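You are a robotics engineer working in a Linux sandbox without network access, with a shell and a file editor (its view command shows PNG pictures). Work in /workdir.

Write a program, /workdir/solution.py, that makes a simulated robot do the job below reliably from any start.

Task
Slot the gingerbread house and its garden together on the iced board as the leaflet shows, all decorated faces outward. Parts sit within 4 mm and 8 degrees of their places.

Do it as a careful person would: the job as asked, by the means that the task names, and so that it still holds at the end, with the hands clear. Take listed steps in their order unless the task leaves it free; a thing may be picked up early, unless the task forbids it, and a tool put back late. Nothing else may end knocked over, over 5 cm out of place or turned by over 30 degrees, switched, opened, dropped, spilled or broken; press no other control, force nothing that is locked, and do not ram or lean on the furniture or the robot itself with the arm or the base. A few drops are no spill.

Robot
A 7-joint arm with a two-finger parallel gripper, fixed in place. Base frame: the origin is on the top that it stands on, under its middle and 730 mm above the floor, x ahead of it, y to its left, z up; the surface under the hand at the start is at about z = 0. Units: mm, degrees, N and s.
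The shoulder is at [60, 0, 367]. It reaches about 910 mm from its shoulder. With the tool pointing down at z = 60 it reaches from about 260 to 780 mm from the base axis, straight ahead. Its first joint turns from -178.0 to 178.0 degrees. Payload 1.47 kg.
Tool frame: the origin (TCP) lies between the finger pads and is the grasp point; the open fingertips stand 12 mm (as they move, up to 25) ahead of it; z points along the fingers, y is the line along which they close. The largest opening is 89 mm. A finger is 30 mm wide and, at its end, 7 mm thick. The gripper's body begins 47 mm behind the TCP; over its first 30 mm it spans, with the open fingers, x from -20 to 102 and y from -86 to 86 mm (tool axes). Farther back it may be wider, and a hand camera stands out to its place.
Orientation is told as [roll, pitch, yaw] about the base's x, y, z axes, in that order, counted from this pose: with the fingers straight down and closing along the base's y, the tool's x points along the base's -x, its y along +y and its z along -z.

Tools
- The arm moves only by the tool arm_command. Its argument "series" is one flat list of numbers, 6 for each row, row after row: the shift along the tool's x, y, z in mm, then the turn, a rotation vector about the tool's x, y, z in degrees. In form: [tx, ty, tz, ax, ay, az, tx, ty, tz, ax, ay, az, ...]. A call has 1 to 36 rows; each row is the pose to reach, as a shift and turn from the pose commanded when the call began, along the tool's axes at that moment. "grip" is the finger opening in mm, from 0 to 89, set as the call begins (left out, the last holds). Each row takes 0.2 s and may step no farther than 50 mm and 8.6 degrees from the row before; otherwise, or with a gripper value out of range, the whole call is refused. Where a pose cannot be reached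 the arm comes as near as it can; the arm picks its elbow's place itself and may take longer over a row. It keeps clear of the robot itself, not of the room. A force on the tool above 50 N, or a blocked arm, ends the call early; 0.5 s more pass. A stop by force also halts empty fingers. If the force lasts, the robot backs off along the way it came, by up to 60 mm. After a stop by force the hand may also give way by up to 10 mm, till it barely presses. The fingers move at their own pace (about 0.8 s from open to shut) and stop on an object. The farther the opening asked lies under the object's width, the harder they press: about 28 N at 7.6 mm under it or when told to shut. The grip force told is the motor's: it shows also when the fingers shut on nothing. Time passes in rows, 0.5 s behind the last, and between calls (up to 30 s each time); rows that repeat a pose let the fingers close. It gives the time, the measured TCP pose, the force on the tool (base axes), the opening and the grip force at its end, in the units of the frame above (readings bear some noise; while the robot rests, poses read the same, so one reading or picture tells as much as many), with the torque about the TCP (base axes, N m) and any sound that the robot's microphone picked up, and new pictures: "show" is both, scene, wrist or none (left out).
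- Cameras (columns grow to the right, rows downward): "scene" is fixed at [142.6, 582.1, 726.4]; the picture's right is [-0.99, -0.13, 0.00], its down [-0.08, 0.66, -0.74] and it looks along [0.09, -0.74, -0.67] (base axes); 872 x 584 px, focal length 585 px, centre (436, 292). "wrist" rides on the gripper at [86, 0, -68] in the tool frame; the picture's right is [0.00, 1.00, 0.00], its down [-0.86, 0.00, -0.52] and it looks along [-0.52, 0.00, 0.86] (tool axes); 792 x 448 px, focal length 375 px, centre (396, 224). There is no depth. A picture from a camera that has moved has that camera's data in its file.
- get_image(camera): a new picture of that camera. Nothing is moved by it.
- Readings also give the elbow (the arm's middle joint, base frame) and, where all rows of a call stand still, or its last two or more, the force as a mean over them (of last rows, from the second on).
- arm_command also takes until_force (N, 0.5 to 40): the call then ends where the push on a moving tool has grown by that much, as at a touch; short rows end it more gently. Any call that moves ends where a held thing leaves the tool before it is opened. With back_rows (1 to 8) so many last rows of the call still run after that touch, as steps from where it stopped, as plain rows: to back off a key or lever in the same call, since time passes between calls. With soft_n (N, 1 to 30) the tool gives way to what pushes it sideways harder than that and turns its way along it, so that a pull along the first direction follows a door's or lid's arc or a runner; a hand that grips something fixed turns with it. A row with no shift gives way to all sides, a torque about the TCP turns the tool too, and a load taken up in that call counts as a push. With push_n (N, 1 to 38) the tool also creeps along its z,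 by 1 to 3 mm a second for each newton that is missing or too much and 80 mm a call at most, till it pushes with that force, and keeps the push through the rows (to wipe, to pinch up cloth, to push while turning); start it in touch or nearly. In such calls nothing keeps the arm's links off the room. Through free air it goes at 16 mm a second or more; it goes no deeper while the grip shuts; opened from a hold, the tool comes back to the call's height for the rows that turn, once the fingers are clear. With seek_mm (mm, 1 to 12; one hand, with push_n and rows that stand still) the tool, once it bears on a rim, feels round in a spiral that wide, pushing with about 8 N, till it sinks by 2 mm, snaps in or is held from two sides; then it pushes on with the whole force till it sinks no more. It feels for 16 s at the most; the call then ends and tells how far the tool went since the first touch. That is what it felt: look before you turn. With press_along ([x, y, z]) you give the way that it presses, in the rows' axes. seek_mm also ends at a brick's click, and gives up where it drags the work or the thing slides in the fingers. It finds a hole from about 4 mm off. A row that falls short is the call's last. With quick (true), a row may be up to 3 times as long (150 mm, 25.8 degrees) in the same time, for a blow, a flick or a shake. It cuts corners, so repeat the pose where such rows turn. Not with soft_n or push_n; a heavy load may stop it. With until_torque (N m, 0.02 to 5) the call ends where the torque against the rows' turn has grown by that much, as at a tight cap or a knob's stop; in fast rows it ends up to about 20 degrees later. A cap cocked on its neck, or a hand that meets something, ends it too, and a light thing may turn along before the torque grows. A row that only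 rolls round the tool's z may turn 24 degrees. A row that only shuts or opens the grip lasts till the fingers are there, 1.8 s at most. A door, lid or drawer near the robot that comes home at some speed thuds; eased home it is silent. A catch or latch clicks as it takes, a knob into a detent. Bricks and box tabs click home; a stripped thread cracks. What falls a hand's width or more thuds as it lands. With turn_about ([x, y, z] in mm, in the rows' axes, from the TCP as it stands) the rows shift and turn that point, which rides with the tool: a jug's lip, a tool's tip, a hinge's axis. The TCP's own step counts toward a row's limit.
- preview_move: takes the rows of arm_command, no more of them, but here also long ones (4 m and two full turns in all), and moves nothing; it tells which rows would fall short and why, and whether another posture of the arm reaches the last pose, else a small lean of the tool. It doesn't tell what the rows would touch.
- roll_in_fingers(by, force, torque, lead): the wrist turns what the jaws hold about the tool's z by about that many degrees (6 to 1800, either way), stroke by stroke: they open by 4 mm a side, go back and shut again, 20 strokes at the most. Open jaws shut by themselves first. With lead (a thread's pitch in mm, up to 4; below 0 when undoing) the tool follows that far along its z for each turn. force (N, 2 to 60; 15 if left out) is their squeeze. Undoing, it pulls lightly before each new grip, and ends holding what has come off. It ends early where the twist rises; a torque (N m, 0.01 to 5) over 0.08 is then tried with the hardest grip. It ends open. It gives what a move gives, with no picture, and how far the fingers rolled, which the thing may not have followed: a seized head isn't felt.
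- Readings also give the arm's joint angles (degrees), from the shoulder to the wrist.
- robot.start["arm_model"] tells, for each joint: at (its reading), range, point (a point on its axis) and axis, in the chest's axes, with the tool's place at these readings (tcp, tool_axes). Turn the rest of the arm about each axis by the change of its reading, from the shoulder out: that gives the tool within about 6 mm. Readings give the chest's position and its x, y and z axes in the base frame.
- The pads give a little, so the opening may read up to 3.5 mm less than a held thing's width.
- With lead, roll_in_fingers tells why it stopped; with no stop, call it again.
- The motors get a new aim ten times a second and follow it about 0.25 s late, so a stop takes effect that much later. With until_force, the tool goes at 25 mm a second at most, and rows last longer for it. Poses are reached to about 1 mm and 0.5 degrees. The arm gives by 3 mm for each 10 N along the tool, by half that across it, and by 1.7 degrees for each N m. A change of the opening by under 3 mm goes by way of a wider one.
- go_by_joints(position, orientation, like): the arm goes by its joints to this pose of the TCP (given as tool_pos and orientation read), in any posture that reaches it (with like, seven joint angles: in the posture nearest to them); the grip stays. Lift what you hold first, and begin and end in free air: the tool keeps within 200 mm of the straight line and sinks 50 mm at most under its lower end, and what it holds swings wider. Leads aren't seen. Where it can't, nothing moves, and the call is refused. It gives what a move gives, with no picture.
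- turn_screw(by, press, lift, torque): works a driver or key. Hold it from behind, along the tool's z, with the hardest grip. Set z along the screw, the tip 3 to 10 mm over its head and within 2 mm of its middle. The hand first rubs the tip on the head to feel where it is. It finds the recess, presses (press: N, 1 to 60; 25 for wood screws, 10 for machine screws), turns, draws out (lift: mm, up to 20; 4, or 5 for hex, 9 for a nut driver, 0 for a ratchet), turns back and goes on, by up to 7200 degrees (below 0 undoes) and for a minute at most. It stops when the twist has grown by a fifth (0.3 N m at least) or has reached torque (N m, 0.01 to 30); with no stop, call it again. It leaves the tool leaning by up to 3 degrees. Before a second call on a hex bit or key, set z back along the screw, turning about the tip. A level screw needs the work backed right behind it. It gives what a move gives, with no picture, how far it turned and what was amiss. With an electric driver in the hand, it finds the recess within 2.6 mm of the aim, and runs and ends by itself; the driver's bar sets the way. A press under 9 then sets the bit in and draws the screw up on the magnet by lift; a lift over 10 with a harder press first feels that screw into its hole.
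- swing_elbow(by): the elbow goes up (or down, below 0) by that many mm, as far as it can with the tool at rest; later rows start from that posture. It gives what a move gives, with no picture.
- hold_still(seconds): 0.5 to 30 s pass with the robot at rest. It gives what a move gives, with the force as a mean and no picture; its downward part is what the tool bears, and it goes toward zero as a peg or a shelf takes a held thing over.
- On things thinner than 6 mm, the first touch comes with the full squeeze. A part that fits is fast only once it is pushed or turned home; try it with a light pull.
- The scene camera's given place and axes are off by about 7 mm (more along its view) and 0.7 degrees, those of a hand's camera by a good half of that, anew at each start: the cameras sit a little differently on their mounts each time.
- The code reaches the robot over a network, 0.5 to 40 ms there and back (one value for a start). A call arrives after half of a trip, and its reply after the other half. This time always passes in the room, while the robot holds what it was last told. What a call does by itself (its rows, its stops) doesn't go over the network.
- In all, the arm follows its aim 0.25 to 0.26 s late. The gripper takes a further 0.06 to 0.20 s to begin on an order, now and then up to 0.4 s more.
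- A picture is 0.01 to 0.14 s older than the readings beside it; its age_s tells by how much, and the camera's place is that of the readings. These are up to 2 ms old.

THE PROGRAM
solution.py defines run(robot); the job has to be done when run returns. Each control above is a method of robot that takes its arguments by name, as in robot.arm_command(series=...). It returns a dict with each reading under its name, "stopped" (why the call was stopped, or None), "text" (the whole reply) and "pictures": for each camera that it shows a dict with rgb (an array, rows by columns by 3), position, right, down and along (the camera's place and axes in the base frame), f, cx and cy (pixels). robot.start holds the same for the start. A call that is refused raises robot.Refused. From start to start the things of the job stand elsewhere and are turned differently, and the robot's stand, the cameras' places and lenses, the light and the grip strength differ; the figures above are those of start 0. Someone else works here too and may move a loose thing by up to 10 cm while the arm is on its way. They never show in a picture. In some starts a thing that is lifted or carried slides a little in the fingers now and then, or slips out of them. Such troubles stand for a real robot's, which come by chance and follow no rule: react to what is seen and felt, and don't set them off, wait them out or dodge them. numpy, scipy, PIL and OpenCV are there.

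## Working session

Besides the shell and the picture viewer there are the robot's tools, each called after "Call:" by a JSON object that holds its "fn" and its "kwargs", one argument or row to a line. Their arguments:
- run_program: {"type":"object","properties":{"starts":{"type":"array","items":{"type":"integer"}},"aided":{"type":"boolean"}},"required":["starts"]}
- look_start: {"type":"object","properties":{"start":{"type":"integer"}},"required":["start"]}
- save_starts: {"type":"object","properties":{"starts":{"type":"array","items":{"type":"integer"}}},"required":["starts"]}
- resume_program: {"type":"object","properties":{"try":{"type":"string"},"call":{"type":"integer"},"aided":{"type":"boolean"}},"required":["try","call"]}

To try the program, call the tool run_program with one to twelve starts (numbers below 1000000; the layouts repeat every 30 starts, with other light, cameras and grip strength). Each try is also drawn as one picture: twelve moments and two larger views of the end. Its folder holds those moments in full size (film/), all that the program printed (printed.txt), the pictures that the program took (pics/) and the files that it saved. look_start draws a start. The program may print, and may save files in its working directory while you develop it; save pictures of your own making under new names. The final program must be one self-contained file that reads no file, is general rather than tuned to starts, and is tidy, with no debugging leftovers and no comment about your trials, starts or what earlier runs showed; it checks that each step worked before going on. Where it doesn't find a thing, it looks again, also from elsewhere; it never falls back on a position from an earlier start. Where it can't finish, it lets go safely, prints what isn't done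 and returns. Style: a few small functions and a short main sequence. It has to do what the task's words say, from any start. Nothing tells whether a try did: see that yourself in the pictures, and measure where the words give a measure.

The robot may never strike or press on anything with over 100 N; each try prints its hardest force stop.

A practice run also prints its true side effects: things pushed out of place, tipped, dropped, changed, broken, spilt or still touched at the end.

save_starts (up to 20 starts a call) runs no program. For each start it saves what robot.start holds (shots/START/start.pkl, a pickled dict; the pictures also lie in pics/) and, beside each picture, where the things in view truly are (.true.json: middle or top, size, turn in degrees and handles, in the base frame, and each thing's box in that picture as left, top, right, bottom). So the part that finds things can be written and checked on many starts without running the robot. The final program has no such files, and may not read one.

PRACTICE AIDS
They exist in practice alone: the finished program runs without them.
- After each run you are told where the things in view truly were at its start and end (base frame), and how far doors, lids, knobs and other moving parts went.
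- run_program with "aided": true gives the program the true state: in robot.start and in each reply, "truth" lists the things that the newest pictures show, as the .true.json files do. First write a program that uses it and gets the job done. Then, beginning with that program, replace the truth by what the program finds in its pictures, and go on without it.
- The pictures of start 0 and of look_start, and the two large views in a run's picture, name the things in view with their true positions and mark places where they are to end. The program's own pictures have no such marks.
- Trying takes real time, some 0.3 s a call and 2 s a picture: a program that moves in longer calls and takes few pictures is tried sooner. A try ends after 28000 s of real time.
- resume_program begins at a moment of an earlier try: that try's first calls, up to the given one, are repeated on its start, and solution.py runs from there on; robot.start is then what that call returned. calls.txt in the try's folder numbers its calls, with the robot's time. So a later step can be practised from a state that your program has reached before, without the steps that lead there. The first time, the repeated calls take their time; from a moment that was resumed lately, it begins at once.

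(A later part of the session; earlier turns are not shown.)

```bash
cd /workdir && cat src/b_vision.py src/d_plan.py; nproc; free -g | head -2
```

```text
# ---------------------------------------------------------------- seeing

def finger(side, opening):
    outline = np.array([(-2, 28), (10, 28), (11, 18), (18, 17), (22, -12), (45, -30), (-2, -30)])
    return Solid(UNKNOWN, (outline + [opening / 2, 0]) * [side, 1], 36, pose(yaw=90))


def drooped(hold, angle):
    """A part's pose in the tool frame after it has turned between the fingertips."""
    return pose(z=23, pitch=-angle) @ pose(z=-23) @ hold


def sample(image, pixels, outside=np.nan, how=cv2.INTER_LINEAR):
    """The image at a two-dimensional array of pixels."""
    return cv2.remap(image, pixels.astype(np.float32), None, how, borderValue=outside)


class View:
    """A picture, reduced to its warmth: low on icing and racks, higher on wood, highest on biscuit."""
    FINE = 3

    def __init__(self, picture, hidden=()):
        self.rgb = np.asarray(picture["rgb"], np.float32)
        red, green, blue = np.log(self.rgb + 6).transpose(2, 0, 1)
        self.warmth = red - blue + 3 * np.maximum(green - red - 0.15, 0)
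        self.brightness = green
        self.camera = np.eye(4)
        self.camera[:3] = np.transpose([picture[k] for k in ("right", "down", "along", "position")])
        self.focal, self.centre = picture["f"], np.array([picture["cx"], picture["cy"]]) - 0.5
        self.hidden = list(hidden)

    def project(self, points, place, mount):
        seen = apply(inv(self.camera @ mount) @ place, points)
        return self.centre + self.focal * seen[..., :2] / np.maximum(seen[..., 2:], 5)

    def render(self, solids, mount):
        """The class that each pixel would show, on a finer grid; solids are (solid, place, floor)."""
        image = np.full(np.array(self.warmth.shape) * self.FINE, WOOD, np.uint8)
        for solid, place, floor in sorted([*solids, *self.hidden], key=lambda s: s[0].kind):
            faces = np.maximum(apply(place, solid.faces), [-np.inf, -np.inf, floor])
            near, far = np.round(self.project(faces, np.eye(4), mount) * self.FINE * 8).astype(np.int32)
            sides = np.stack([near, far, np.roll(far, 1, 0), np.roll(near, 1, 0)], axis=1)
            for polygon in (near, far, *sides):
                cv2.fillPoly(image, [polygon], solid.kind, shift=3)
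        return image

    def classes(self, image, pixels):
        return sample(image, pixels * self.FINE, UNKNOWN, cv2.INTER_NEAREST)

    def match(self, solids, place, image, mount, reach):
        """Finds the silhouette of the solids within so many pixels of where it is expected.

        Gives the points (in the frame of place), the normals and the pixels where they were found,
        and how many were looked for.
        """
        points, tangents, kinds = [], [], []
        for solid, at, floor in solids:
            clear = apply(at, solid.points)[:, 2] > floor + 2
            points.append(apply(inv(place) @ at, solid.points[clear]))
            tangents.append(solid.tangents[clear] @ (inv(place) @ at)[:3, :3].T)
            kinds.append(np.full(clear.sum(), solid.kind))
        points, tangents, kinds = map(np.concatenate, (points, tangents, kinds))
        pixels = self.project(points, place, mount)
        normals = (self.project(points + tangents, place, mount) - pixels) @ [[0, 1], [-1, 0]]
        normals /= norm(normals, axis=1, keepdims=True) + 1e-9
        steps = np.array([-3, -0.5, 0.5, 3])[:, None]
        a, b, c, d = self.classes(image, pixels[:, None] + normals[:, None] * steps).T.astype(int)
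        edge = (a == b) & (c == d) & (b != c) & (np.maximum(b, c) < UNKNOWN) & ((b == kinds) | (c == kinds))
        points, pixels, normals = points[edge], pixels[edge], (normals * np.sign(c - b)[:, None])[edge]
        if not edge.any():
            return points, normals, pixels, 0
        steps = np.arange(-reach - 1.5, reach + 1.6, 0.5)
        profile = sample(self.warmth, pixels[:, None] + normals[:, None] * steps[:, None])
        rise = np.nan_to_num(profile[:, 6:] - profile[:, :-6]) * (1 - 0.4 * (steps[3:-3] / reach) ** 2)
        pixels = pixels + normals * steps[3 + rise.argmax(axis=1), None]
        offset = self.halfway(pixels, normals)
        found = (rise.max(axis=1) > 0.2) & (abs(offset) < 1.5)
        return points[found], normals[found], (pixels + normals * offset[:, None])[found], len(found)

    def halfway(self, pixels, normals):
        """How far along each normal the colour is halfway between that of the two sides."""
        steps = np.linspace(-3, 3, 13)
        colours = sample(self.rgb, pixels[:, None] + normals[:, None] * steps[:, None], [np.nan] * 3)
        first, last = colours[:, :2].mean(axis=1), colours[:, -2:].mean(axis=1)
        shares = np.einsum("nkc,nc->nk", colours[:, 2:-2] - first[:, None], last - first)
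        shares /= ((last - first) ** 2).sum(axis=1, keepdims=True) + 1
        return (0.5 - np.clip(shares, 0, 1)).sum(axis=1) * 0.5


def solids_on(stand, parts):
    """What a stand and its parts add to a picture, as View.render takes it."""
    return ([(solid, stand.place, -np.inf) for solid in stand.slabs]
            + [(p.solid, stand.place @ p.seat, stand.top) for p in parts if p.stand is stand])


def probes(stand, parts):
    """Points on and around a stand, by what they should show and by their height."""
    rim = stand.slabs[-1].points[::12, :2]
    inward = np.sign(rim) * (abs(rim) > abs(rim).max(axis=0) - 8)
    found = {("raised", stand.top): [rim - 7 * inward, rim * 0.6], ("table", 5): [rim + 16 * inward]}
    for x, y, yaw, length in stand.slots:
        along = np.outer(np.arange(4 - length / 2, length / 2, 6), [1, 0, 0])
        found.setdefault(("slot", stand.top), []).append(apply(pose(x, y, yaw=yaw), along)[:, :2])
    for part in (p for p in parts if p.stand is stand):
        points = apply(part.seat, part.solid.points[::2] * [0.7, 0, 1])
        for level in (40, 70, 100, 130):
            found.setdefault(("biscuit", level), []).append(points[abs(points[:, 2] - level) < 6, :2])
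    return {key: np.vstack(points) for key, points in found.items()}


class Eyes:
    """Finds the stands in wrist pictures, and learns how that camera sits on its mount."""
    CELL = 5.0
    GRID = np.mgrid[-150:850:CELL, -900:900:CELL].transpose(1, 2, 0)

    def __init__(self, stands, parts):
        self.stands, self.parts = stands, parts
        self.mount = np.eye(4)
        self.wood = None

    def scenery(self):
        return [s for stand in self.stands if stand.place is not None for s in solids_on(stand, self.parts)]

    def from_above(self, view, image, height):
        """An image that goes with the view, laid out on the grid at that height."""
        pixels = view.project(np.insert(self.GRID, 2, height, axis=2), np.eye(4), self.mount)
        return np.where(view.classes(view.render([], self.mount), pixels) == UNKNOWN, np.nan, sample(image, pixels))

    def evidence(self, views, kind, height):
        """A map of the table: above 0 where the views show that kind of thing, below where they don't."""
        maps = []
        for view in views:
            grey, biscuit = view.warmth < self.wood - 0.27, view.warmth > self.wood + 0.3
            dark = cv2.morphologyEx(view.brightness, cv2.MORPH_BLACKHAT, np.ones((25, 25))) > 0.3
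            image = {"raised": 2.0 * (grey | biscuit) - 1, "table": 1 - 2.0 * grey - biscuit,
                     "slot": 2.0 * dark - 1, "biscuit": 2.0 * biscuit - 1}[kind]
            maps.append(self.from_above(view, image.astype(np.float32), height))
        return np.nansum(maps, axis=0) / np.maximum(np.isfinite(maps).sum(axis=0), 1)

    def candidates(self, views, stand):
        """The three places that suit the stand best, with their scores; near its last place, if it has one."""
        points = probes(stand, self.parts)
        maps = {key: np.pad(self.evidence(views, *key), 50).astype(np.float32) for key in points}
        rows, columns = self.GRID.shape[:2]
        yaws, allowed = np.arange(0, 360, 4), True
        if stand.place is not None:
            yaws = heading(stand.place[:, 0]) + np.arange(-60, 61, 4)
            allowed = norm(self.GRID - stand.place[:2, 3], axis=2) < 170
        ranked = []
        for yaw in yaws:
            score = np.where(allowed, np.zeros((rows, columns)), -np.inf)
            for key, group in points.items():
                cells = np.round(group @ pose(yaw=yaw)[:2, :2].T / self.CELL).astype(int) + 50
                count = sum(len(others) for (kind, _), others in points.items() if kind == key[0])
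                score += sum(maps[key][i:i + rows, j:j + columns] for i, j in cells) / count
            ranked.append((score.max(), pose(*self.GRID.reshape(-1, 2)[score.argmax()], yaw=yaw)))
        best = []
        for score, place in sorted(ranked, key=lambda entry: -entry[0]):
            if all(norm(to_twist(inv(other) @ place)) > 20 for _, other in best):
                best.append((score, place))
        return best[:3]

    def search(self, views, stand):
        """Puts the stand where the views show it best."""
        if self.wood is None:
            self.wood = np.nanmedian([self.from_above(v, v.warmth, 0)[50:130] for v in views])
        results = []
        for score, stand.place in self.candidates(views, stand):
            self.fit(views, [stand], (12, 6))
            results.append((score + 3 * self.agreement(views, stand, within=3), stand.place))
        stand.place = max(results, key=lambda entry: entry[0])[1]

    def fit(self, views, stands, reaches, calibrate=False):
        """Lays the stands' silhouettes onto the views, searching ever closer around them."""
        def unpack(x):
            places = [s.place @ pose(*step[:2], yaw=step[2]) for s, step in zip(stands, x.reshape(-1, 3))]
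            return places, self.mount @ from_twist(x[-6:]) if calibrate else self.mount

        def misses(x):
            places, mount = unpack(x)
            return np.concatenate([((view.project(points, places[i], mount) - found) * normals).sum(axis=1)
                                   for view, i, (points, normals, found, _) in matches]
                                  + [0.1 * x, to_twist(mount) * np.repeat([0.1, 1.0], 3)])

        for reach in reaches:
            images = [view.render(self.scenery(), self.mount) for view in views]
            matches = [(view, i, view.match(solids_on(stand, self.parts), stand.place, image, self.mount, reach))
                       for view, image in zip(views, images) for i, stand in enumerate(stands)]
            result = least_squares(misses, np.zeros(3 * len(stands) + 6 * calibrate), loss="cauchy",
                                   f_scale=reach / 5, max_nfev=15)
            places, self.mount = unpack(result.x)
            for stand, place in zip(stands, places):
                stand.place = place

    def agreement(self, views, stand, solids=None, within=1.5):
        """The share of a stand's silhouette, or of that of some solids on it, that the views show."""
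        hits = sought = 0
        for view in views:
            points, normals, found, count = view.match(solids or solids_on(stand, self.parts), stand.place,
                                                       view.render(self.scenery(), self.mount), self.mount, 4)
            hits += (norm(view.project(points, stand.place, self.mount) - found, axis=1) < within).sum()
            sought += count
        return hits / max(sought, 20)

    def shows(self, view, part):
        """Whether the view shows a part where it is thought to stand."""
        stand = part.stand
        return self.agreement([view], stand, [(part.solid, stand.place @ part.seat, stand.top)], 2.5) > 0.3

    def roof_hold(self, view, tool, holds):
        """Picks a held roof's pose in the tool frame by where its top edge ends in the view.

        From one of the poses to the next, that end moves outward by about 0.1 mm.
        """
        corner = [(76 * np.sign(inv(holds[0])[0, 3]), y, 100) for y in (-2, -1, 0, 1, 2)]
        pixels = view.project([apply(hold, corner) for hold in holds], tool, self.mount)
        colours = np.log(sample(view.rgb, pixels, [np.nan] * 3) + 20).mean(axis=1)
        steps = np.nan_to_num(norm(colours[10:] - colours[:-10], axis=1))
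        if steps.max() < 0.2:
            return holds[len(holds) // 2]
        first = np.argmax(steps >= 0.2)
        return holds[first + steps[first:first + 15].argmax() + 5]


# ---------------------------------------------------------------- planning a transfer

# The shut hand as boxes in the tool frame: x from, x to, half its y, z from, z to.
HAND = np.array([(-15, 15, 7, -18, 25), (-11, 11, 14, -18, 15), (-10, 10, 25, -47, -18), (-10, 10, 38, -47, -27),
                 (-10, 10, 53, -60, -33), (-20, 20, 48, -77, -47), (-37, 37, 48, -160, -77),
                 (-62, 105, 13, -120, -82), (65, 105, 38, -100, -47), (-48, 48, 41, -290, -160)], float)
PLINTH = slab(145, 178, 60, 110, 10).points + [-7, 68, 0]
HALF_TURN = pose(yaw=180)


@dataclass
class Plan:
    grasp: np.ndarray           # the tool's pose in the part's frame
    seat: np.ndarray            # where the part goes
    way_out: list               # the part's poses against its old seat
    way_in: list                # and against its new one, from hovering to seated
    cost: float = 0.0
    force: float = 2.9
    height: float = CRUISE
    step: float = BRISK
    opening: float = THICKNESS + SLACK
    hooked: bool = False


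def upright_plans(part, seats, travel):
    """Ways to take a part by its top and to lower it into one of the seats."""
    ways = [pose(z=16)], [pose(z=travel + 50), pose(z=travel + 3), pose(z=-1)]
    for seat in seats:
        for side in (0, 180):
            for lean in range(-50, 51, 5):
                tip = pose(z=part.height - part.depth, pitch=lean)
                camera_low = max(0, lean * (1 if side else -1) - 10)
                yield Plan(tip @ pose(z=FINGERTIP, yaw=side) @ FINGERS_DOWN, seat, *ways,
                           cost=0.1 * abs(lean) + 0.3 * camera_low)


def roof_plans(part, end):
    """Ways to lay a roof on the house, held by the overhang at one end (1 or -1 along its x).

    A pinch so far off the middle cannot hold it upright. So it is pivoted on its far corner till it hangs,
    and brought in flatter than the gables till its far hole rests on its tab.
    """
    flip = pose(yaw=90 - 90 * end)
    grasp = flip @ pose(66, 0, 48, pitch=33) @ pose(z=FINGERTIP) @ FINGERS_DOWN
    way_out = [flip @ pose(slide - 75, 0, lift, pitch=-tilt) @ pose(75) @ flip for tilt, slide, lift in
               ((2, 0.1, 0), (5.5, 0.8, 0), (10, 15, 0), (18, 45, 0), (26, 70, 0), (34, 92, 0), (42, 112, 0),
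                (50, 130, 0), (54, 130, 16), (62, 225, 110))]
    hole = pose(-49 * end, 4, 69)
    way_in = [hole @ pose(0, -gap, up, roll=-flatter, yaw=-raised_end * end) @ inv(hole)
              for flatter, raised_end, gap, up in
              ((16, 8, 75, 20), (14, 8, 17, 1.5), (11, 8, 9, 1), (7, 8, 4, 0.3), (0, 7.5, 2.5, 0), (0, 0, -0.7, 0))]
    yield Plan(grasp, part.goal, way_out, way_in, force=4.2, height=365, step=13, hooked=True)


def nudge_plans(stand, x, distance):
    """Ways to slide a stand back by that distance at that x, with the corner of one finger pad in a slot.

    The hand is rolled so that the other finger stays above the stand, which turns about a point off its other end.
    """
    end = 1 if x > 0 else -1
    motion = pose(-150 * end, yaw=end * np.degrees(distance / (abs(x) + 150))) @ pose(150 * end)
    slot = pose(end * stand.handle[0], stand.handle[1] + 0.7, stand.top - 8, roll=10)
    for side in (0, 180):
        for lean in (-35, -25, 25, 35):
            corner = slot @ pose(7 * np.sign(lean), pitch=lean)
            yield Plan(corner @ pose(-15 * np.sign(lean), 28.5, 22.7, yaw=side) @ FINGERS_DOWN, motion,
                       [], [pose(z=60), pose()], cost=0.1 * abs(lean), opening=50)


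def crowding(part, place):
    """By how much a part at that place is too near the arm's plinth for the hand."""
    x, y, z = apply(place, [0, 0, part.height - part.depth])
    return 234 - 0.8 * min(z, 62) - x if -135 < y < 272 else 0.0


def clearance(tool, opening, points):
    """The gap between the hand and the nearest of the points."""
    x, y, z = apply(inv(tool), points).T[:, :, None]
    gaps = np.array([np.maximum(HAND[:, 0] - x, x - HAND[:, 1]), abs(y) - HAND[:, 2] - opening / 2,
                     np.maximum(HAND[:, 3] - z, z - HAND[:, 4])])
    return (norm(np.maximum(gaps, 0), axis=0) + np.minimum(gaps.max(axis=0), 0)).min()


def ease(tool):
    """How far a pose lies inside the arm's reach, roughly in mm."""
    _, radius, height, _, roll, yaw = to_polar(tool)
    return min((radius - 195) / 2, (710 - np.hypot(radius, min(height - SHOULDER[2], 0) or
                                                   height + 110 - SHOULDER[2])) / 2, 170 - abs(yaw + roll / 2 - 180))


def ranked(plans, source, stand, others):
    """The plans in which the hand meets none of the other parts, those with the most room at both ends first."""
    points = np.vstack([apply(p.stand.place @ p.seat, p.solid.points[::2]) for p in others])
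    scored = []
    for plan in plans:
        tools = source @ plan.grasp, stand.place @ plan.seat @ plan.grasp
        gap, plinth_gap = (min(clearance(tool, plan.opening, cloud) for tool in tools) for cloud in (points, PLINTH))
        if gap > 0:
            scored.append((min(15, 3 * gap, 3 * plinth_gap, *map(ease, tools)) - plan.cost, plan))
    return [plan for _, plan in sorted(scored, key=lambda entry: -entry[0])]
2
               total        used        free      shared  buff/cache   available
Mem:               3           0           3           0           0           3
```

Call:
{"fn": "run_program", "kwargs": {
  "starts": [74,67,73,85,60,81,79,82,88,75,71,86],
  "aided": true
}}

```text
start 74: the program ran to its end; ended at 1290 s after 899 calls; force stops 0; side effects: none; picture: runs/036_start74/film.png
truly, at the start (base frame, mm): iced board middle [241.0, 220.0, 10.0], turned -91.0 degrees; ridge biscuit middle [395.0, -92.0, 36.0], turned -90.0 degrees; door gable middle [386.0, 526.0, 63.0], turned -98.0 degrees; window gable middle [425.0, 520.0, 63.0], turned -98.0 degrees; chimney biscuit middle [250.0, -176.0, 36.0], turned -90.0 degrees; gingerbread man middle [299.0, -7.0, 44.0], turned -90.0 degrees; snowman biscuit middle [299.0, -92.0, 45.0], turned -90.0 degrees; wall biscuit middle [232.0, 548.0, 43.0], turned -98.0 degrees; roof biscuit middle [309.0, 537.0, 56.0], turned -98.0 degrees; forked tree biscuit middle [298.0, -177.0, 47.0], turned -90.0 degrees; pointed tree biscuit middle [347.0, -7.0, 51.0], turned -90.0 degrees; fence biscuit middle [251.0, -6.0, 30.0], turned -90.0 degrees; wall biscuit middle [270.0, 542.0, 43.0], turned -98.0 degrees; roof biscuit middle [347.0, 531.0, 56.0], turned -98.0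 degrees; forked tree biscuit middle [346.0, -177.0, 47.0], turned -90.0 degrees; pointed tree biscuit middle [347.0, -92.0, 51.0], turned -90.0 degrees
truly, at the end (base frame, mm): iced board middle [273.0, 222.0, 10.0], turned -83.0 degrees; ridge biscuit middle [302.0, 225.0, 137.0], turned 7.0 degrees; door gable middle [258.0, 219.0, 76.0], turned -83.0 degrees; window gable middle [346.0, 230.0, 76.0], turned 97.0 degrees; chimney biscuit middle [302.0, 225.0, 165.0], turned -82.0 degrees; gingerbread man middle [186.0, 253.0, 46.0], turned -83.0 degrees; snowman biscuit middle [197.0, 170.0, 47.0], turned -83.0 degrees; roof biscuit middle [297.0, 269.0, 100.0], turned -173.0 degrees; forked tree biscuit middle [318.0, 104.0, 48.0], turned -83.0 degrees; pointed tree biscuit middle [287.0, 346.0, 64.0], turned 7.0 degrees; fence biscuit middle [177.0, 326.0, 31.0], turned -82.0 degrees; wall biscuit middle [308.0, 181.0, 44.0], turned 7.0 degrees; roof biscuit middle [308.0, 181.0, 100.0], turned 7.0 degrees; forked tree biscuit middle [287.0, 346.0, 48.0], turned -83.0 degrees; pointed tree biscuit middle [318.0, 104.0, 64.0], turned 7.0 degrees; fence biscuit middle [206.0, 97.0, 31.0], turned 97.0 degrees
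cpu 41 clock 1290.3 last: 1290.3 c898 #69   find again board 0.86 [-1.10 0.16 -0.09]

start 67: the program ran to its end; ended at 1362 s after 1035 calls; force stops 0; side effects: none; picture: runs/036_start67/film.png
truly, at the start (base frame, mm): iced board middle [262.0, 235.0, 10.0], turned -98.0 degrees; ridge biscuit middle [324.0, -82.0, 36.0], turned -67.0 degrees; door gable middle [282.0, 534.0, 63.0], turned -103.0 degrees; window gable middle [320.0, 525.0, 63.0], turned -103.0 degrees; chimney biscuit middle [224.0, -217.0, 36.0], turned -67.0 degrees; gingerbread man middle [203.0, -41.0, 44.0], turned -67.0 degrees; snowman biscuit middle [236.0, -120.0, 45.0], turned -67.0 degrees; wall biscuit middle [130.0, 570.0, 43.0], turned -103.0 degrees; roof biscuit middle [206.0, 552.0, 56.0], turned -103.0 degrees; forked tree biscuit middle [269.0, -198.0, 47.0], turned -67.0 degrees; pointed tree biscuit middle [247.0, -23.0, 51.0], turned -67.0 degrees; fence biscuit middle [159.0, -60.0, 30.0], turned -67.0 degrees; wall biscuit middle [168.0, 561.0, 43.0], turned -103.0 degrees; roof biscuit middle [244.0, 543.0, 56.0], turned -103.0 degrees; forked tree biscuit middle [313.0, -179.0, 47.0], turned -67.0 degrees; pointed tree biscuit middle [280.0, -101.0, 51.0], turned -67.0 degrees
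truly, at the end (base frame, mm): iced board middle [286.0, 234.0, 10.0], turned -90.0 degrees; ridge biscuit middle [316.0, 234.0, 137.0], turned 0.0 degrees; door gable middle [271.0, 234.0, 76.0], turned -90.0 degrees; window gable middle [361.0, 234.0, 76.0], turned 90.0 degrees; chimney biscuit middle [316.0, 234.0, 165.0], turned -90.0 degrees; gingerbread man middle [204.0, 276.0, 46.0], turned -90.0 degrees; snowman biscuit middle [204.0, 191.0, 47.0], turned -90.0 degrees; wall biscuit middle [316.0, 279.0, 44.0], turned 180.0 degrees; roof biscuit middle [317.0, 279.0, 100.0], turned -180.0 degrees; forked tree biscuit middle [317.0, 112.0, 48.0], turned -90.0 degrees; pointed tree biscuit middle [316.0, 356.0, 64.0], turned 180.0 degrees; fence biscuit middle [204.0, 349.0, 31.0], turned 90.0 degrees; wall biscuit middle [316.0, 189.0, 44.0], turned 0.0 degrees; roof biscuit middle [316.0, 190.0, 100.0], turned 0.0 degrees; forked tree biscuit middle [316.0, 356.0, 48.0], turned -90.0 degrees; pointed tree biscuit middle [317.0, 112.0, 64.0], turned 0.0 degrees
cpu 45 clock 1362.3 last: 1362.3 c1034 #71   find again board 0.94 [0.17 0.49 -0.04]

start 73: the program ran to its end; ended at 1365 s after 1044 calls; force stops 0; side effects: none; picture: runs/036_start73/film.png
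truly, at the start (base frame, mm): iced board middle [500.0, 93.0, 10.0], turned -135.0 degrees; ridge biscuit middle [313.0, -160.0, 36.0], turned -110.0 degrees; door gable middle [717.0, 332.0, 63.0], turned -116.0 degrees; window gable middle [752.0, 315.0, 63.0], turned -116.0 degrees; chimney biscuit middle [148.0, -189.0, 36.0], turned -110.0 degrees; gingerbread man middle [253.0, -47.0, 44.0], turned -110.0 degrees; snowman biscuit middle [223.0, -126.0, 45.0], turned -110.0 degrees; wall biscuit middle [576.0, 400.0, 43.0], turned -116.0 degrees; roof biscuit middle [647.0, 366.0, 56.0], turned -116.0 degrees; forked tree biscuit middle [193.0, -206.0, 47.0], turned -110.0 degrees; pointed tree biscuit middle [298.0, -63.0, 51.0], turned -110.0 degrees; fence biscuit middle [208.0, -30.0, 30.0], turned -110.0 degrees; wall biscuit middle [611.0, 383.0, 43.0], turned -116.0 degrees; roof biscuit middle [682.0, 349.0, 56.0], turned -116.0 degrees; forked tree biscuit middle [238.0, -223.0, 47.0], turned -110.0 degrees; pointed tree biscuit middle [268.0, -143.0, 51.0], turned -110.0 degrees
truly, at the end (base frame, mm): iced board middle [500.0, 93.0, 10.0], turned -135.0 degrees; ridge biscuit middle [522.0, 73.0, 137.0], turned -46.0 degrees; door gable middle [490.0, 105.0, 76.0], turned -135.0 degrees; window gable middle [553.0, 41.0, 76.0], turned 45.0 degrees; chimney biscuit middle [522.0, 72.0, 165.0], turned -135.0 degrees; gingerbread man middle [471.0, 181.0, 46.0], turned -135.0 degrees; snowman biscuit middle [411.0, 121.0, 47.0], turned -135.0 degrees; wall biscuit middle [553.0, 104.0, 44.0], turned 135.0 degrees; roof biscuit middle [552.0, 104.0, 100.0], turned 135.0 degrees; forked tree biscuit middle [435.0, -14.0, 48.0], turned -135.0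 degrees; pointed tree biscuit middle [607.0, 159.0, 64.0], turned -45.0 degrees; fence biscuit middle [523.0, 232.0, 31.0], turned -135.0 degrees; wall biscuit middle [489.0, 40.0, 44.0], turned -45.0 degrees; roof biscuit middle [490.0, 41.0, 100.0], turned -45.0 degrees; forked tree biscuit middle [607.0, 159.0, 48.0], turned -135.0 degrees; pointed tree biscuit middle [436.0, -14.0, 64.0], turned -45.0 degrees
cpu 40 clock 1364.9 last: 1364.9 c1040 #67   find again board 0.88 [1.75 0.06 -0.20]

start 85: the program ran to its end; ended at 1740 s after 1366 calls; force stops 0; side effects: none; picture: runs/036_start85/film.png
truly, at the start (base frame, mm): iced board middle [261.0, -4.0, 10.0], turned -85.0 degrees; ridge biscuit middle [213.0, -325.0, 36.0], turned -79.0 degrees; door gable middle [318.0, 304.0, 63.0], turned -88.0 degrees; window gable middle [357.0, 306.0, 63.0], turned -88.0 degrees; chimney biscuit middle [88.0, -436.0, 36.0], turned -79.0 degrees; gingerbread man middle [103.0, -260.0, 44.0], turned -79.0 degrees; snowman biscuit middle [119.0, -344.0, 45.0], turned -79.0 degrees; wall biscuit middle [162.0, 299.0, 43.0], turned -88.0 degrees; roof biscuit middle [240.0, 302.0, 56.0], turned -88.0 degrees; forked tree biscuit middle [135.0, -427.0, 47.0], turned -79.0 degrees; pointed tree biscuit middle [150.0, -251.0, 51.0], turned -79.0 degrees; fence biscuit middle [56.0, -269.0, 30.0], turned -79.0 degrees; wall biscuit middle [201.0, 300.0, 43.0], turned -88.0 degrees; roof biscuit middle [279.0, 303.0, 56.0], turned -88.0 degrees; forked tree biscuit middle [182.0, -418.0, 47.0], turned -79.0 degrees; pointed tree biscuit middle [166.0, -335.0, 51.0], turned -79.0 degrees
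truly, at the end (base frame, mm): iced board middle [286.0, -3.0, 10.0], turned -90.0 degrees; ridge biscuit middle [316.0, -4.0, 137.0], turned 0.0 degrees; door gable middle [271.0, -4.0, 76.0], turned -90.0 degrees; window gable middle [361.0, -4.0, 76.0], turned 90.0 degrees; chimney biscuit middle [316.0, -4.0, 165.0], turned -90.0 degrees; gingerbread man middle [103.0, -261.0, 44.0], turned -79.0 degrees; snowman biscuit middle [119.0, -344.0, 45.0], turned -79.0 degrees; wall biscuit middle [316.0, 42.0, 44.0], turned -180.0 degrees; roof biscuit middle [316.0, 41.0, 100.0], turned -180.0 degrees; forked tree biscuit middle [316.0, -125.0, 48.0], turned -90.0 degrees; pointed tree biscuit middle [317.0, 119.0, 64.0], turned 0.0 degrees; wall biscuit middle [316.0, -49.0, 44.0], turned 0.0 degrees; roof biscuit middle [317.0, -48.0, 100.0], turned 0.0 degrees; forked tree biscuit middle [317.0, 119.0, 48.0], turned 90.0 degrees; pointed tree biscuit middle [317.0, -125.0, 64.0], turned 1.0 degrees; fence biscuit middle [204.0, -118.0, 31.0], turned 90.0 degrees
Trying again: the arm did not get over the small rack
Trying again: the arm did not get over the small rack
Not finished: the arm did not get over the small rack.
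Not done: the gingerbread man
Not done: the snowman
cpu 39 clock 1740.3 last: 1736.1 c1362 #62   SHORT arm_command [-94.60 -45.60 25.60 180.40 33.60 31.20 157.80] arm can: row 3 (row 3: the arm would meet the robot's body; short

start 60: the program ran to its end; ended at 1293 s after 940 calls; force stops 0; side effects: none; picture: runs/036_start60/film.png
truly, at the start (base frame, mm): iced board middle [292.0, -118.0, 10.0], turned -94.0 degrees; ridge biscuit middle [357.0, -483.0, 36.0], turned -110.0 degrees; door gable middle [327.0, 212.0, 63.0], turned -86.0 degrees; window gable middle [366.0, 214.0, 63.0], turned -86.0 degrees; chimney biscuit middle [192.0, -513.0, 36.0], turned -110.0 degrees; gingerbread man middle [296.0, -371.0, 44.0], turned -110.0 degrees; snowman biscuit middle [267.0, -450.0, 45.0], turned -110.0 degrees; roof biscuit middle [249.0, 206.0, 56.0], turned -86.0 degrees; forked tree biscuit middle [237.0, -530.0, 47.0], turned -110.0 degrees; pointed tree biscuit middle [341.0, -387.0, 51.0], turned -110.0 degrees; fence biscuit middle [251.0, -354.0, 30.0], turned -110.0 degrees; wall biscuit middle [210.0, 204.0, 43.0], turned -86.0 degrees; roof biscuit middle [288.0, 209.0, 56.0], turned -86.0 degrees; forked tree biscuit middle [282.0, -547.0, 47.0], turned -110.0 degrees; pointed tree biscuit middle [312.0, -467.0, 51.0], turned -110.0 degrees; fence biscuit middle [222.0, -434.0, 30.0], turned -110.0 degrees
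truly, at the end (base frame, mm): iced board middle [292.0, -118.0, 10.0], turned -94.0 degrees; ridge biscuit middle [322.0, -121.0, 137.0], turned 175.0 degrees; door gable middle [277.0, -117.0, 76.0], turned -94.0 degrees; window gable middle [367.0, -124.0, 76.0], turned 86.0 degrees; chimney biscuit middle [322.0, -121.0, 165.0], turned -95.0 degrees; gingerbread man middle [213.0, -71.0, 46.0], turned -94.0 degrees; snowman biscuit middle [208.0, -154.0, 47.0], turned -94.0 degrees; wall biscuit middle [325.0, -75.0, 44.0], turned 176.0 degrees; roof biscuit middle [326.0, -76.0, 100.0], turned 175.0 degrees; forked tree biscuit middle [314.0, -242.0, 48.0], turned -94.0 degrees; pointed tree biscuit middle [331.0, 2.0, 64.0], turned -4.0 degrees; fence biscuit middle [217.0, 2.0, 31.0], turned 86.0 degrees; wall biscuit middle [319.0, -165.0, 44.0], turned -4.0 degrees; roof biscuit middle [319.0, -165.0, 100.0], turned -5.0 degrees; forked tree biscuit middle [330.0, 1.0, 48.0], turned -94.0 degrees; pointed tree biscuit middle [313.0, -242.0, 64.0], turned -5.0 degrees
cpu 36 clock 1293.4 last: 1293.4 c938 #65   find again board 0.89 [1.63 0.33 0.07]

start 81: the program ran to its end; ended at 1246 s after 877 calls; force stops 0; side effects: none; picture: runs/036_start81/film.png
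truly, at the start (base frame, mm): iced board middle [263.0, -123.0, 10.0], turned -86.0 degrees; ridge biscuit middle [380.0, -481.0, 36.0], turned -92.0 degrees; door gable middle [398.0, 158.0, 63.0], turned -94.0 degrees; window gable middle [437.0, 155.0, 63.0], turned -94.0 degrees; chimney biscuit middle [232.0, -560.0, 36.0], turned -92.0 degrees; gingerbread man middle [287.0, -392.0, 44.0], turned -92.0 degrees; snowman biscuit middle [284.0, -477.0, 45.0], turned -92.0 degrees; wall biscuit middle [243.0, 170.0, 43.0], turned -94.0 degrees; roof biscuit middle [321.0, 164.0, 56.0], turned -94.0 degrees; forked tree biscuit middle [280.0, -562.0, 47.0], turned -92.0 degrees; pointed tree biscuit middle [335.0, -394.0, 51.0], turned -92.0 degrees; fence biscuit middle [239.0, -390.0, 30.0], turned -92.0 degrees; wall biscuit middle [282.0, 167.0, 43.0], turned -94.0 degrees; roof biscuit middle [359.0, 161.0, 56.0], turned -94.0 degrees; forked tree biscuit middle [328.0, -564.0, 47.0], turned -92.0 degrees; pointed tree biscuit middle [332.0, -479.0, 51.0], turned -92.0 degrees
truly, at the end (base frame, mm): iced board middle [282.0, -123.0, 10.0], turned -92.0 degrees; ridge biscuit middle [312.0, -124.0, 137.0], turned -1.0 degrees; door gable middle [267.0, -122.0, 76.0], turned -92.0 degrees; window gable middle [356.0, -125.0, 76.0], turned 88.0 degrees; chimney biscuit middle [312.0, -124.0, 165.0], turned -92.0 degrees; gingerbread man middle [201.0, -78.0, 46.0], turned -92.0 degrees; snowman biscuit middle [198.0, -161.0, 47.0], turned -92.0 degrees; wall biscuit middle [313.0, -79.0, 44.0], turned 178.0 degrees; roof biscuit middle [313.0, -80.0, 100.0], turned 178.0 degrees; forked tree biscuit middle [307.0, -246.0, 48.0], turned -92.0 degrees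; pointed tree biscuit middle [317.0, -2.0, 64.0], turned -2.0 degrees; fence biscuit middle [204.0, -5.0, 31.0], turned -92.0 degrees; wall biscuit middle [310.0, -169.0, 44.0], turned -2.0 degrees; roof biscuit middle [310.0, -168.0, 100.0], turned -2.0 degrees; forked tree biscuit middle [317.0, -2.0, 48.0], turned -92.0 degrees; pointed tree biscuit middle [307.0, -246.0, 64.0], turned -2.0 degrees
cpu 38 clock 1246.3 last: 1246.3 c875 #67   find again board 0.94 [0.42 0.28 -0.25]

start 79: the program ran to its end; ended at 1398 s after 1002 calls; force stops 0; side effects: none; picture: runs/036_start79/film.png
truly, at the start (base frame, mm): iced board middle [312.0, 243.0, 10.0], turned -87.0 degrees; ridge biscuit middle [342.0, -93.0, 36.0], turned -94.0 degrees; door gable middle [289.0, 549.0, 63.0], turned -90.0 degrees; window gable middle [328.0, 549.0, 63.0], turned -90.0 degrees; chimney biscuit middle [192.0, -167.0, 36.0], turned -94.0 degrees; gingerbread man middle [252.0, -1.0, 44.0], turned -94.0 degrees; snowman biscuit middle [246.0, -86.0, 45.0], turned -94.0 degrees; wall biscuit middle [133.0, 548.0, 43.0], turned -90.0 degrees; roof biscuit middle [211.0, 549.0, 56.0], turned -90.0 degrees; forked tree biscuit middle [240.0, -171.0, 47.0], turned -94.0 degrees; pointed tree biscuit middle [300.0, -5.0, 51.0], turned -94.0 degrees; fence biscuit middle [204.0, 2.0, 30.0], turned -94.0 degrees; wall biscuit middle [172.0, 549.0, 43.0], turned -90.0 degrees; roof biscuit middle [250.0, 549.0, 56.0], turned -90.0 degrees; forked tree biscuit middle [288.0, -174.0, 47.0], turned -94.0 degrees; pointed tree biscuit middle [294.0, -89.0, 51.0], turned -94.0 degrees
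truly, at the end (base frame, mm): iced board middle [312.0, 243.0, 10.0], turned -87.0 degrees; ridge biscuit middle [342.0, 244.0, 137.0], turned 4.0 degrees; door gable middle [297.0, 242.0, 76.0], turned -87.0 degrees; window gable middle [387.0, 247.0, 76.0], turned 93.0 degrees; chimney biscuit middle [342.0, 244.0, 165.0], turned -86.0 degrees; gingerbread man middle [228.0, 281.0, 46.0], turned -87.0 degrees; snowman biscuit middle [232.0, 196.0, 47.0], turned -86.0 degrees; wall biscuit middle [339.0, 289.0, 44.0], turned -177.0 degrees; roof biscuit middle [339.0, 289.0, 100.0], turned -177.0 degrees; forked tree biscuit middle [349.0, 123.0, 48.0], turned -87.0 degrees; pointed tree biscuit middle [335.0, 367.0, 64.0], turned 4.0 degrees; fence biscuit middle [224.0, 354.0, 31.0], turned -87.0 degrees; wall biscuit middle [344.0, 199.0, 44.0], turned 3.0 degrees; roof biscuit middle [344.0, 200.0, 100.0], turned 3.0 degrees; forked tree biscuit middle [335.0, 366.0, 48.0], turned -87.0 degrees; pointed tree biscuit middle [349.0, 122.0, 64.0], turned 3.0 degrees
cpu 38 clock 1398.2 last: 1398.2 c1001 #66   find again board 0.94 [1.05 -0.71 -0.30]

start 82: the program ran to its end; ended at 1922 s after 1504 calls; force stops 0; side effects: none; picture: runs/036_start82/film.png
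truly, at the start (base frame, mm): iced board middle [268.0, 123.0, 10.0], turned -88.0 degrees; ridge biscuit middle [284.0, -205.0, 36.0], turned -74.0 degrees; chimney biscuit middle [169.0, -327.0, 36.0], turned -74.0 degrees; gingerbread man middle [168.0, -151.0, 44.0], turned -74.0 degrees; snowman biscuit middle [191.0, -232.0, 45.0], turned -74.0 degrees; wall biscuit middle [159.0, 458.0, 43.0], turned -105.0 degrees; roof biscuit middle [234.0, 438.0, 56.0], turned -105.0 degrees; forked tree biscuit middle [215.0, -314.0, 47.0], turned -74.0 degrees; pointed tree biscuit middle [214.0, -137.0, 51.0], turned -74.0 degrees; fence biscuit middle [122.0, -164.0, 30.0], turned -74.0 degrees; wall biscuit middle [196.0, 448.0, 43.0], turned -105.0 degrees; roof biscuit middle [272.0, 428.0, 56.0], turned -105.0 degrees; forked tree biscuit middle [261.0, -300.0, 47.0], turned -74.0 degrees; pointed tree biscuit middle [237.0, -219.0, 51.0], turned -74.0 degrees; fence biscuit middle [145.0, -245.0, 30.0], turned -74.0 degrees; gingerbread house leaflet middle [517.0, 56.0, 133.0], turned -87.0 degrees
truly, at the end (base frame, mm): iced board middle [287.0, 124.0, 10.0], turned -90.0 degrees; ridge biscuit middle [316.0, 124.0, 137.0], turned 0.0 degrees; door gable middle [271.0, 124.0, 76.0], turned -90.0 degrees; window gable middle [361.0, 125.0, 76.0], turned 90.0 degrees; chimney biscuit middle [315.0, 124.0, 165.0], turned -90.0 degrees; gingerbread man middle [204.0, 165.0, 46.0], turned -90.0 degrees; snowman biscuit middle [205.0, 81.0, 47.0], turned -90.0 degrees; wall biscuit middle [316.0, 169.0, 44.0], turned -180.0 degrees; roof biscuit middle [316.0, 169.0, 100.0], turned -180.0 degrees; forked tree biscuit middle [317.0, 2.0, 48.0], turned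 -90.0 degrees; pointed tree biscuit middle [317.0, 245.0, 64.0], turned 0.0 degrees; fence biscuit middle [204.0, 238.0, 31.0], turned 90.0 degrees; wall biscuit middle [316.0, 79.0, 44.0], turned 0.0 degrees; roof biscuit middle [316.0, 80.0, 100.0], turned 0.0 degrees; forked tree biscuit middle [317.0, 246.0, 48.0], turned 90.0 degrees; pointed tree biscuit middle [318.0, 2.0, 64.0], turned 1.0 degrees
cpu 55 clock 1921.8 last: 1921.8 c1501 #78   find again board 0.88 [0.31 0.38 0.12]

start 88: the program ran to its end; ended at 1329 s after 986 calls; force stops 0; side effects: none; picture: runs/036_start88/film.png
truly, at the start (base frame, mm): iced board middle [309.0, -15.0, 10.0], turned -89.0 degrees; ridge biscuit middle [372.0, -336.0, 36.0], turned -59.0 degrees; door gable middle [246.0, 284.0, 63.0], turned -98.0 degrees; window gable middle [285.0, 279.0, 63.0], turned -98.0 degrees; chimney biscuit middle [294.0, -483.0, 36.0], turned -59.0 degrees; gingerbread man middle [246.0, -313.0, 44.0], turned -59.0 degrees; snowman biscuit middle [290.0, -386.0, 45.0], turned -59.0 degrees; wall biscuit middle [92.0, 306.0, 43.0], turned -98.0 degrees; roof biscuit middle [169.0, 295.0, 56.0], turned -98.0 degrees; forked tree biscuit middle [335.0, -458.0, 47.0], turned -59.0 degrees; pointed tree biscuit middle [287.0, -288.0, 51.0], turned -59.0 degrees; fence biscuit middle [205.0, -338.0, 30.0], turned -59.0 degrees; wall biscuit middle [131.0, 300.0, 43.0], turned -98.0 degrees; roof biscuit middle [208.0, 290.0, 56.0], turned -98.0 degrees; forked tree biscuit middle [376.0, -433.0, 47.0], turned -59.0 degrees; pointed tree biscuit middle [331.0, -361.0, 51.0], turned -59.0 degrees
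truly, at the end (base frame, mm): iced board middle [309.0, -15.0, 10.0], turned -89.0 degrees; ridge biscuit middle [339.0, -14.0, 137.0], turned 1.0 degrees; door gable middle [294.0, -15.0, 76.0], turned -89.0 degrees; window gable middle [384.0, -13.0, 76.0], turned 91.0 degrees; chimney biscuit middle [339.0, -14.0, 165.0], turned -89.0 degrees; gingerbread man middle [226.0, 25.0, 46.0], turned -89.0 degrees; snowman biscuit middle [228.0, -59.0, 47.0], turned -89.0 degrees; wall biscuit middle [338.0, 31.0, 44.0], turned -179.0 degrees; roof biscuit middle [338.0, 30.0, 100.0], turned -179.0 degrees; forked tree biscuit middle [342.0, -136.0, 48.0], turned -89.0 degrees; pointed tree biscuit middle [337.0, 107.0, 64.0], turned 1.0 degrees; fence biscuit middle [225.0, 98.0, 31.0], turned -89.0 degrees; wall biscuit middle [340.0, -59.0, 44.0], turned 1.0 degrees; roof biscuit middle [339.0, -58.0, 100.0], turned 1.0 degrees; forked tree biscuit middle [337.0, 108.0, 48.0], turned 91.0 degrees; pointed tree biscuit middle [342.0, -136.0, 64.0], turned 1.0 degrees
Trying again: the fingers met something above the gingerbread man
cpu 38 clock 1328.8 last: 1328.8 c985 #67   find again board 0.90 [1.71 0.01 -0.17]

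start 75: the program ran to its end; ended at 1400 s after 1100 calls; force stops 0; side effects: none; picture: runs/036_start75/film.png
truly, at the start (base frame, mm): iced board middle [297.0, 142.0, 10.0], turned -86.0 degrees; ridge biscuit middle [278.0, -229.0, 36.0], turned -102.0 degrees; door gable middle [283.0, 438.0, 63.0], turned -86.0 degrees; window gable middle [322.0, 441.0, 63.0], turned -86.0 degrees; gingerbread man middle [201.0, -126.0, 44.0], turned -102.0 degrees; snowman biscuit middle [184.0, -210.0, 45.0], turned -102.0 degrees; wall biscuit middle [127.0, 426.0, 43.0], turned -86.0 degrees; roof biscuit middle [205.0, 432.0, 56.0], turned -86.0 degrees; forked tree biscuit middle [167.0, -293.0, 47.0], turned -102.0 degrees; pointed tree biscuit middle [248.0, -136.0, 51.0], turned -102.0 degrees; fence biscuit middle [154.0, -117.0, 30.0], turned -102.0 degrees; wall biscuit middle [166.0, 429.0, 43.0], turned -86.0 degrees; roof biscuit middle [244.0, 435.0, 56.0], turned -86.0 degrees; forked tree biscuit middle [214.0, -303.0, 47.0], turned -102.0 degrees; pointed tree biscuit middle [231.0, -219.0, 51.0], turned -102.0 degrees; fence biscuit middle [137.0, -200.0, 30.0], turned -102.0 degrees
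truly, at the end (base frame, mm): iced board middle [297.0, 142.0, 10.0], turned -86.0 degrees; ridge biscuit middle [327.0, 144.0, 137.0], turned -176.0 degrees; door gable middle [282.0, 141.0, 76.0], turned -86.0 degrees; window gable middle [372.0, 146.0, 76.0], turned 94.0 degrees; chimney biscuit middle [327.0, 144.0, 165.0], turned -86.0 degrees; gingerbread man middle [213.0, 179.0, 46.0], turned -87.0 degrees; snowman biscuit middle [218.0, 95.0, 47.0], turned -86.0 degrees; wall biscuit middle [324.0, 189.0, 44.0], turned -177.0 degrees; roof biscuit middle [324.0, 188.0, 100.0], turned -177.0 degrees; forked tree biscuit middle [335.0, 23.0, 48.0], turned -86.0 degrees; pointed tree biscuit middle [320.0, 265.0, 64.0], turned 3.0 degrees; fence biscuit middle [208.0, 251.0, 31.0], turned -86.0 degrees; roof biscuit middle [330.0, 100.0, 100.0], turned 3.0 degrees; forked tree biscuit middle [320.0, 265.0, 48.0], turned -86.0 degrees; pointed tree biscuit middle [335.0, 22.0, 64.0], turned 4.0 degrees; fence biscuit middle [223.0, 23.0, 31.0], turned -86.0 degrees
cpu 42 clock 1399.5 last: 1399.5 c1098 #67   find again board 0.91 [-0.11 -0.69 0.01]

start 71: the program ran to its end; ended at 1403 s after 1028 calls; force stops 0; side effects: none; picture: runs/036_start71/film.png
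truly, at the start (base frame, mm): iced board middle [271.0, 43.0, 10.0], turned -83.0 degrees; ridge biscuit middle [211.0, -325.0, 36.0], turned -98.0 degrees; door gable middle [249.0, 337.0, 63.0], turned -90.0 degrees; window gable middle [288.0, 337.0, 63.0], turned -90.0 degrees; chimney biscuit middle [57.0, -388.0, 36.0], turned -98.0 degrees; gingerbread man middle [128.0, -227.0, 44.0], turned -98.0 degrees; snowman biscuit middle [116.0, -311.0, 45.0], turned -98.0 degrees; wall biscuit middle [93.0, 337.0, 43.0], turned -90.0 degrees; roof biscuit middle [171.0, 337.0, 56.0], turned -90.0 degrees; forked tree biscuit middle [104.0, -395.0, 47.0], turned -98.0 degrees; pointed tree biscuit middle [176.0, -234.0, 51.0], turned -98.0 degrees; fence biscuit middle [81.0, -220.0, 30.0], turned -98.0 degrees; wall biscuit middle [132.0, 337.0, 43.0], turned -90.0 degrees; roof biscuit middle [210.0, 337.0, 56.0], turned -90.0 degrees; forked tree biscuit middle [152.0, -402.0, 47.0], turned -98.0 degrees; pointed tree biscuit middle [164.0, -318.0, 51.0], turned -98.0 degrees
truly, at the end (base frame, mm): iced board middle [290.0, 44.0, 10.0], turned -89.0 degrees; ridge biscuit middle [320.0, 45.0, 137.0], turned 2.0 degrees; door gable middle [274.0, 43.0, 76.0], turned -88.0 degrees; window gable middle [364.0, 46.0, 76.0], turned 92.0 degrees; chimney biscuit middle [319.0, 45.0, 165.0], turned -88.0 degrees; gingerbread man middle [206.0, 85.0, 46.0], turned -89.0 degrees; snowman biscuit middle [208.0, 1.0, 47.0], turned -89.0 degrees; wall biscuit middle [318.0, 90.0, 44.0], turned -178.0 degrees; roof biscuit middle [318.0, 89.0, 100.0], turned -178.0 degrees; forked tree biscuit middle [322.0, -77.0, 48.0], turned -89.0 degrees; pointed tree biscuit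 middle [317.0, 166.0, 64.0], turned 2.0 degrees; fence biscuit middle [206.0, 158.0, 31.0], turned 91.0 degrees; wall biscuit middle [320.0, 0.0, 44.0], turned 2.0 degrees; roof biscuit middle [321.0, 1.0, 100.0], turned 2.0 degrees; forked tree biscuit middle [317.0, 167.0, 48.0], turned 91.0 degrees; pointed tree biscuit middle [323.0, -77.0, 64.0], turned 2.0 degrees
cpu 42 clock 1403.5 last: 1403.5 c1025 #69   find again board 0.86 [-0.92 0.49 0.00]

start 86: the program ran to its end; ended at 584 s after 405 calls; force stops 0; side effects: ginger roof1 broken; bit~0/1 is still touched; bit~0/3 is still touched; bit~0/4 is still touched; bit~0/5 is still touched; picture: runs/036_start86/film.png
truly, at the start (base frame, mm): iced board middle [291.0, -261.0, 10.0], turned -86.0 degrees; ridge biscuit middle [285.0, -595.0, 36.0], turned -74.0 degrees; door gable middle [387.0, 64.0, 63.0], turned -86.0 degrees; window gable middle [425.0, 67.0, 63.0], turned -86.0 degrees; chimney biscuit middle [170.0, -716.0, 36.0], turned -74.0 degrees; gingerbread man middle [170.0, -540.0, 44.0], turned -74.0 degrees; snowman biscuit middle [193.0, -621.0, 45.0], turned -74.0 degrees; wall biscuit middle [231.0, 53.0, 43.0], turned -86.0 degrees; roof biscuit middle [309.0, 59.0, 56.0], turned -86.0 degrees; forked tree biscuit middle [216.0, -703.0, 47.0], turned -74.0 degrees; pointed tree biscuit middle [216.0, -527.0, 51.0], turned -74.0 degrees; fence biscuit middle [123.0, -553.0, 30.0], turned -74.0 degrees; wall biscuit middle [270.0, 56.0, 43.0], turned -86.0 degrees; roof biscuit middle [348.0, 61.0, 56.0], turned -86.0 degrees; forked tree biscuit middle [262.0, -690.0, 47.0], turned -74.0 degrees; pointed tree biscuit middle [239.0, -608.0, 51.0], turned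 -74.0 degrees
truly, at the end (base frame, mm): iced board middle [291.0, -261.0, 10.0], turned -86.0 degrees; ridge biscuit middle [321.0, -260.0, 137.0], turned 3.0 degrees; door gable middle [276.0, -263.0, 76.0], turned -86.0 degrees; window gable middle [366.0, -258.0, 76.0], turned 94.0 degrees; chimney biscuit middle [170.0, -716.0, 36.0], turned -74.0 degrees; gingerbread man middle [170.0, -540.0, 44.0], turned -74.0 degrees; snowman biscuit middle [193.0, -621.0, 45.0], turned -74.0 degrees; wall biscuit middle [318.0, -215.0, 44.0], turned -177.0 degrees; roof biscuit middle [2691.0, 7424.0, -60719.0], turned -136.0 degrees; forked tree biscuit middle [216.0, -703.0, 47.0], turned -74.0 degrees; pointed tree biscuit middle [216.0, -527.0, 51.0], turned -74.0 degrees; fence biscuit middle [123.0, -553.0, 30.0], turned -74.0 degrees; wall biscuit middle [324.0, -305.0, 44.0], turned 3.0 degrees; roof biscuit middle [324.0, -305.0, 100.0], turned 3.0 degrees; forked tree biscuit middle [262.0, -690.0, 47.0], turned -74.0 degrees; pointed tree biscuit middle [239.0, -608.0, 51.0], turned -74.0 degrees
Not finished: something has broken.
Not done: the left roof
Not done: the chimney
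Not done: the left forked tree
Not done: the right forked tree
Not done: the left pointed tree
Not done: the right pointed tree
Not done: the left fence
Not done: the right fence
Not done: the gingerbread man
Not done: the snowman
cpu 26 clock 584.2 last:  584.2 c404 #37   find again large rack 0.98 [0.14 -0.41 0.01]
```

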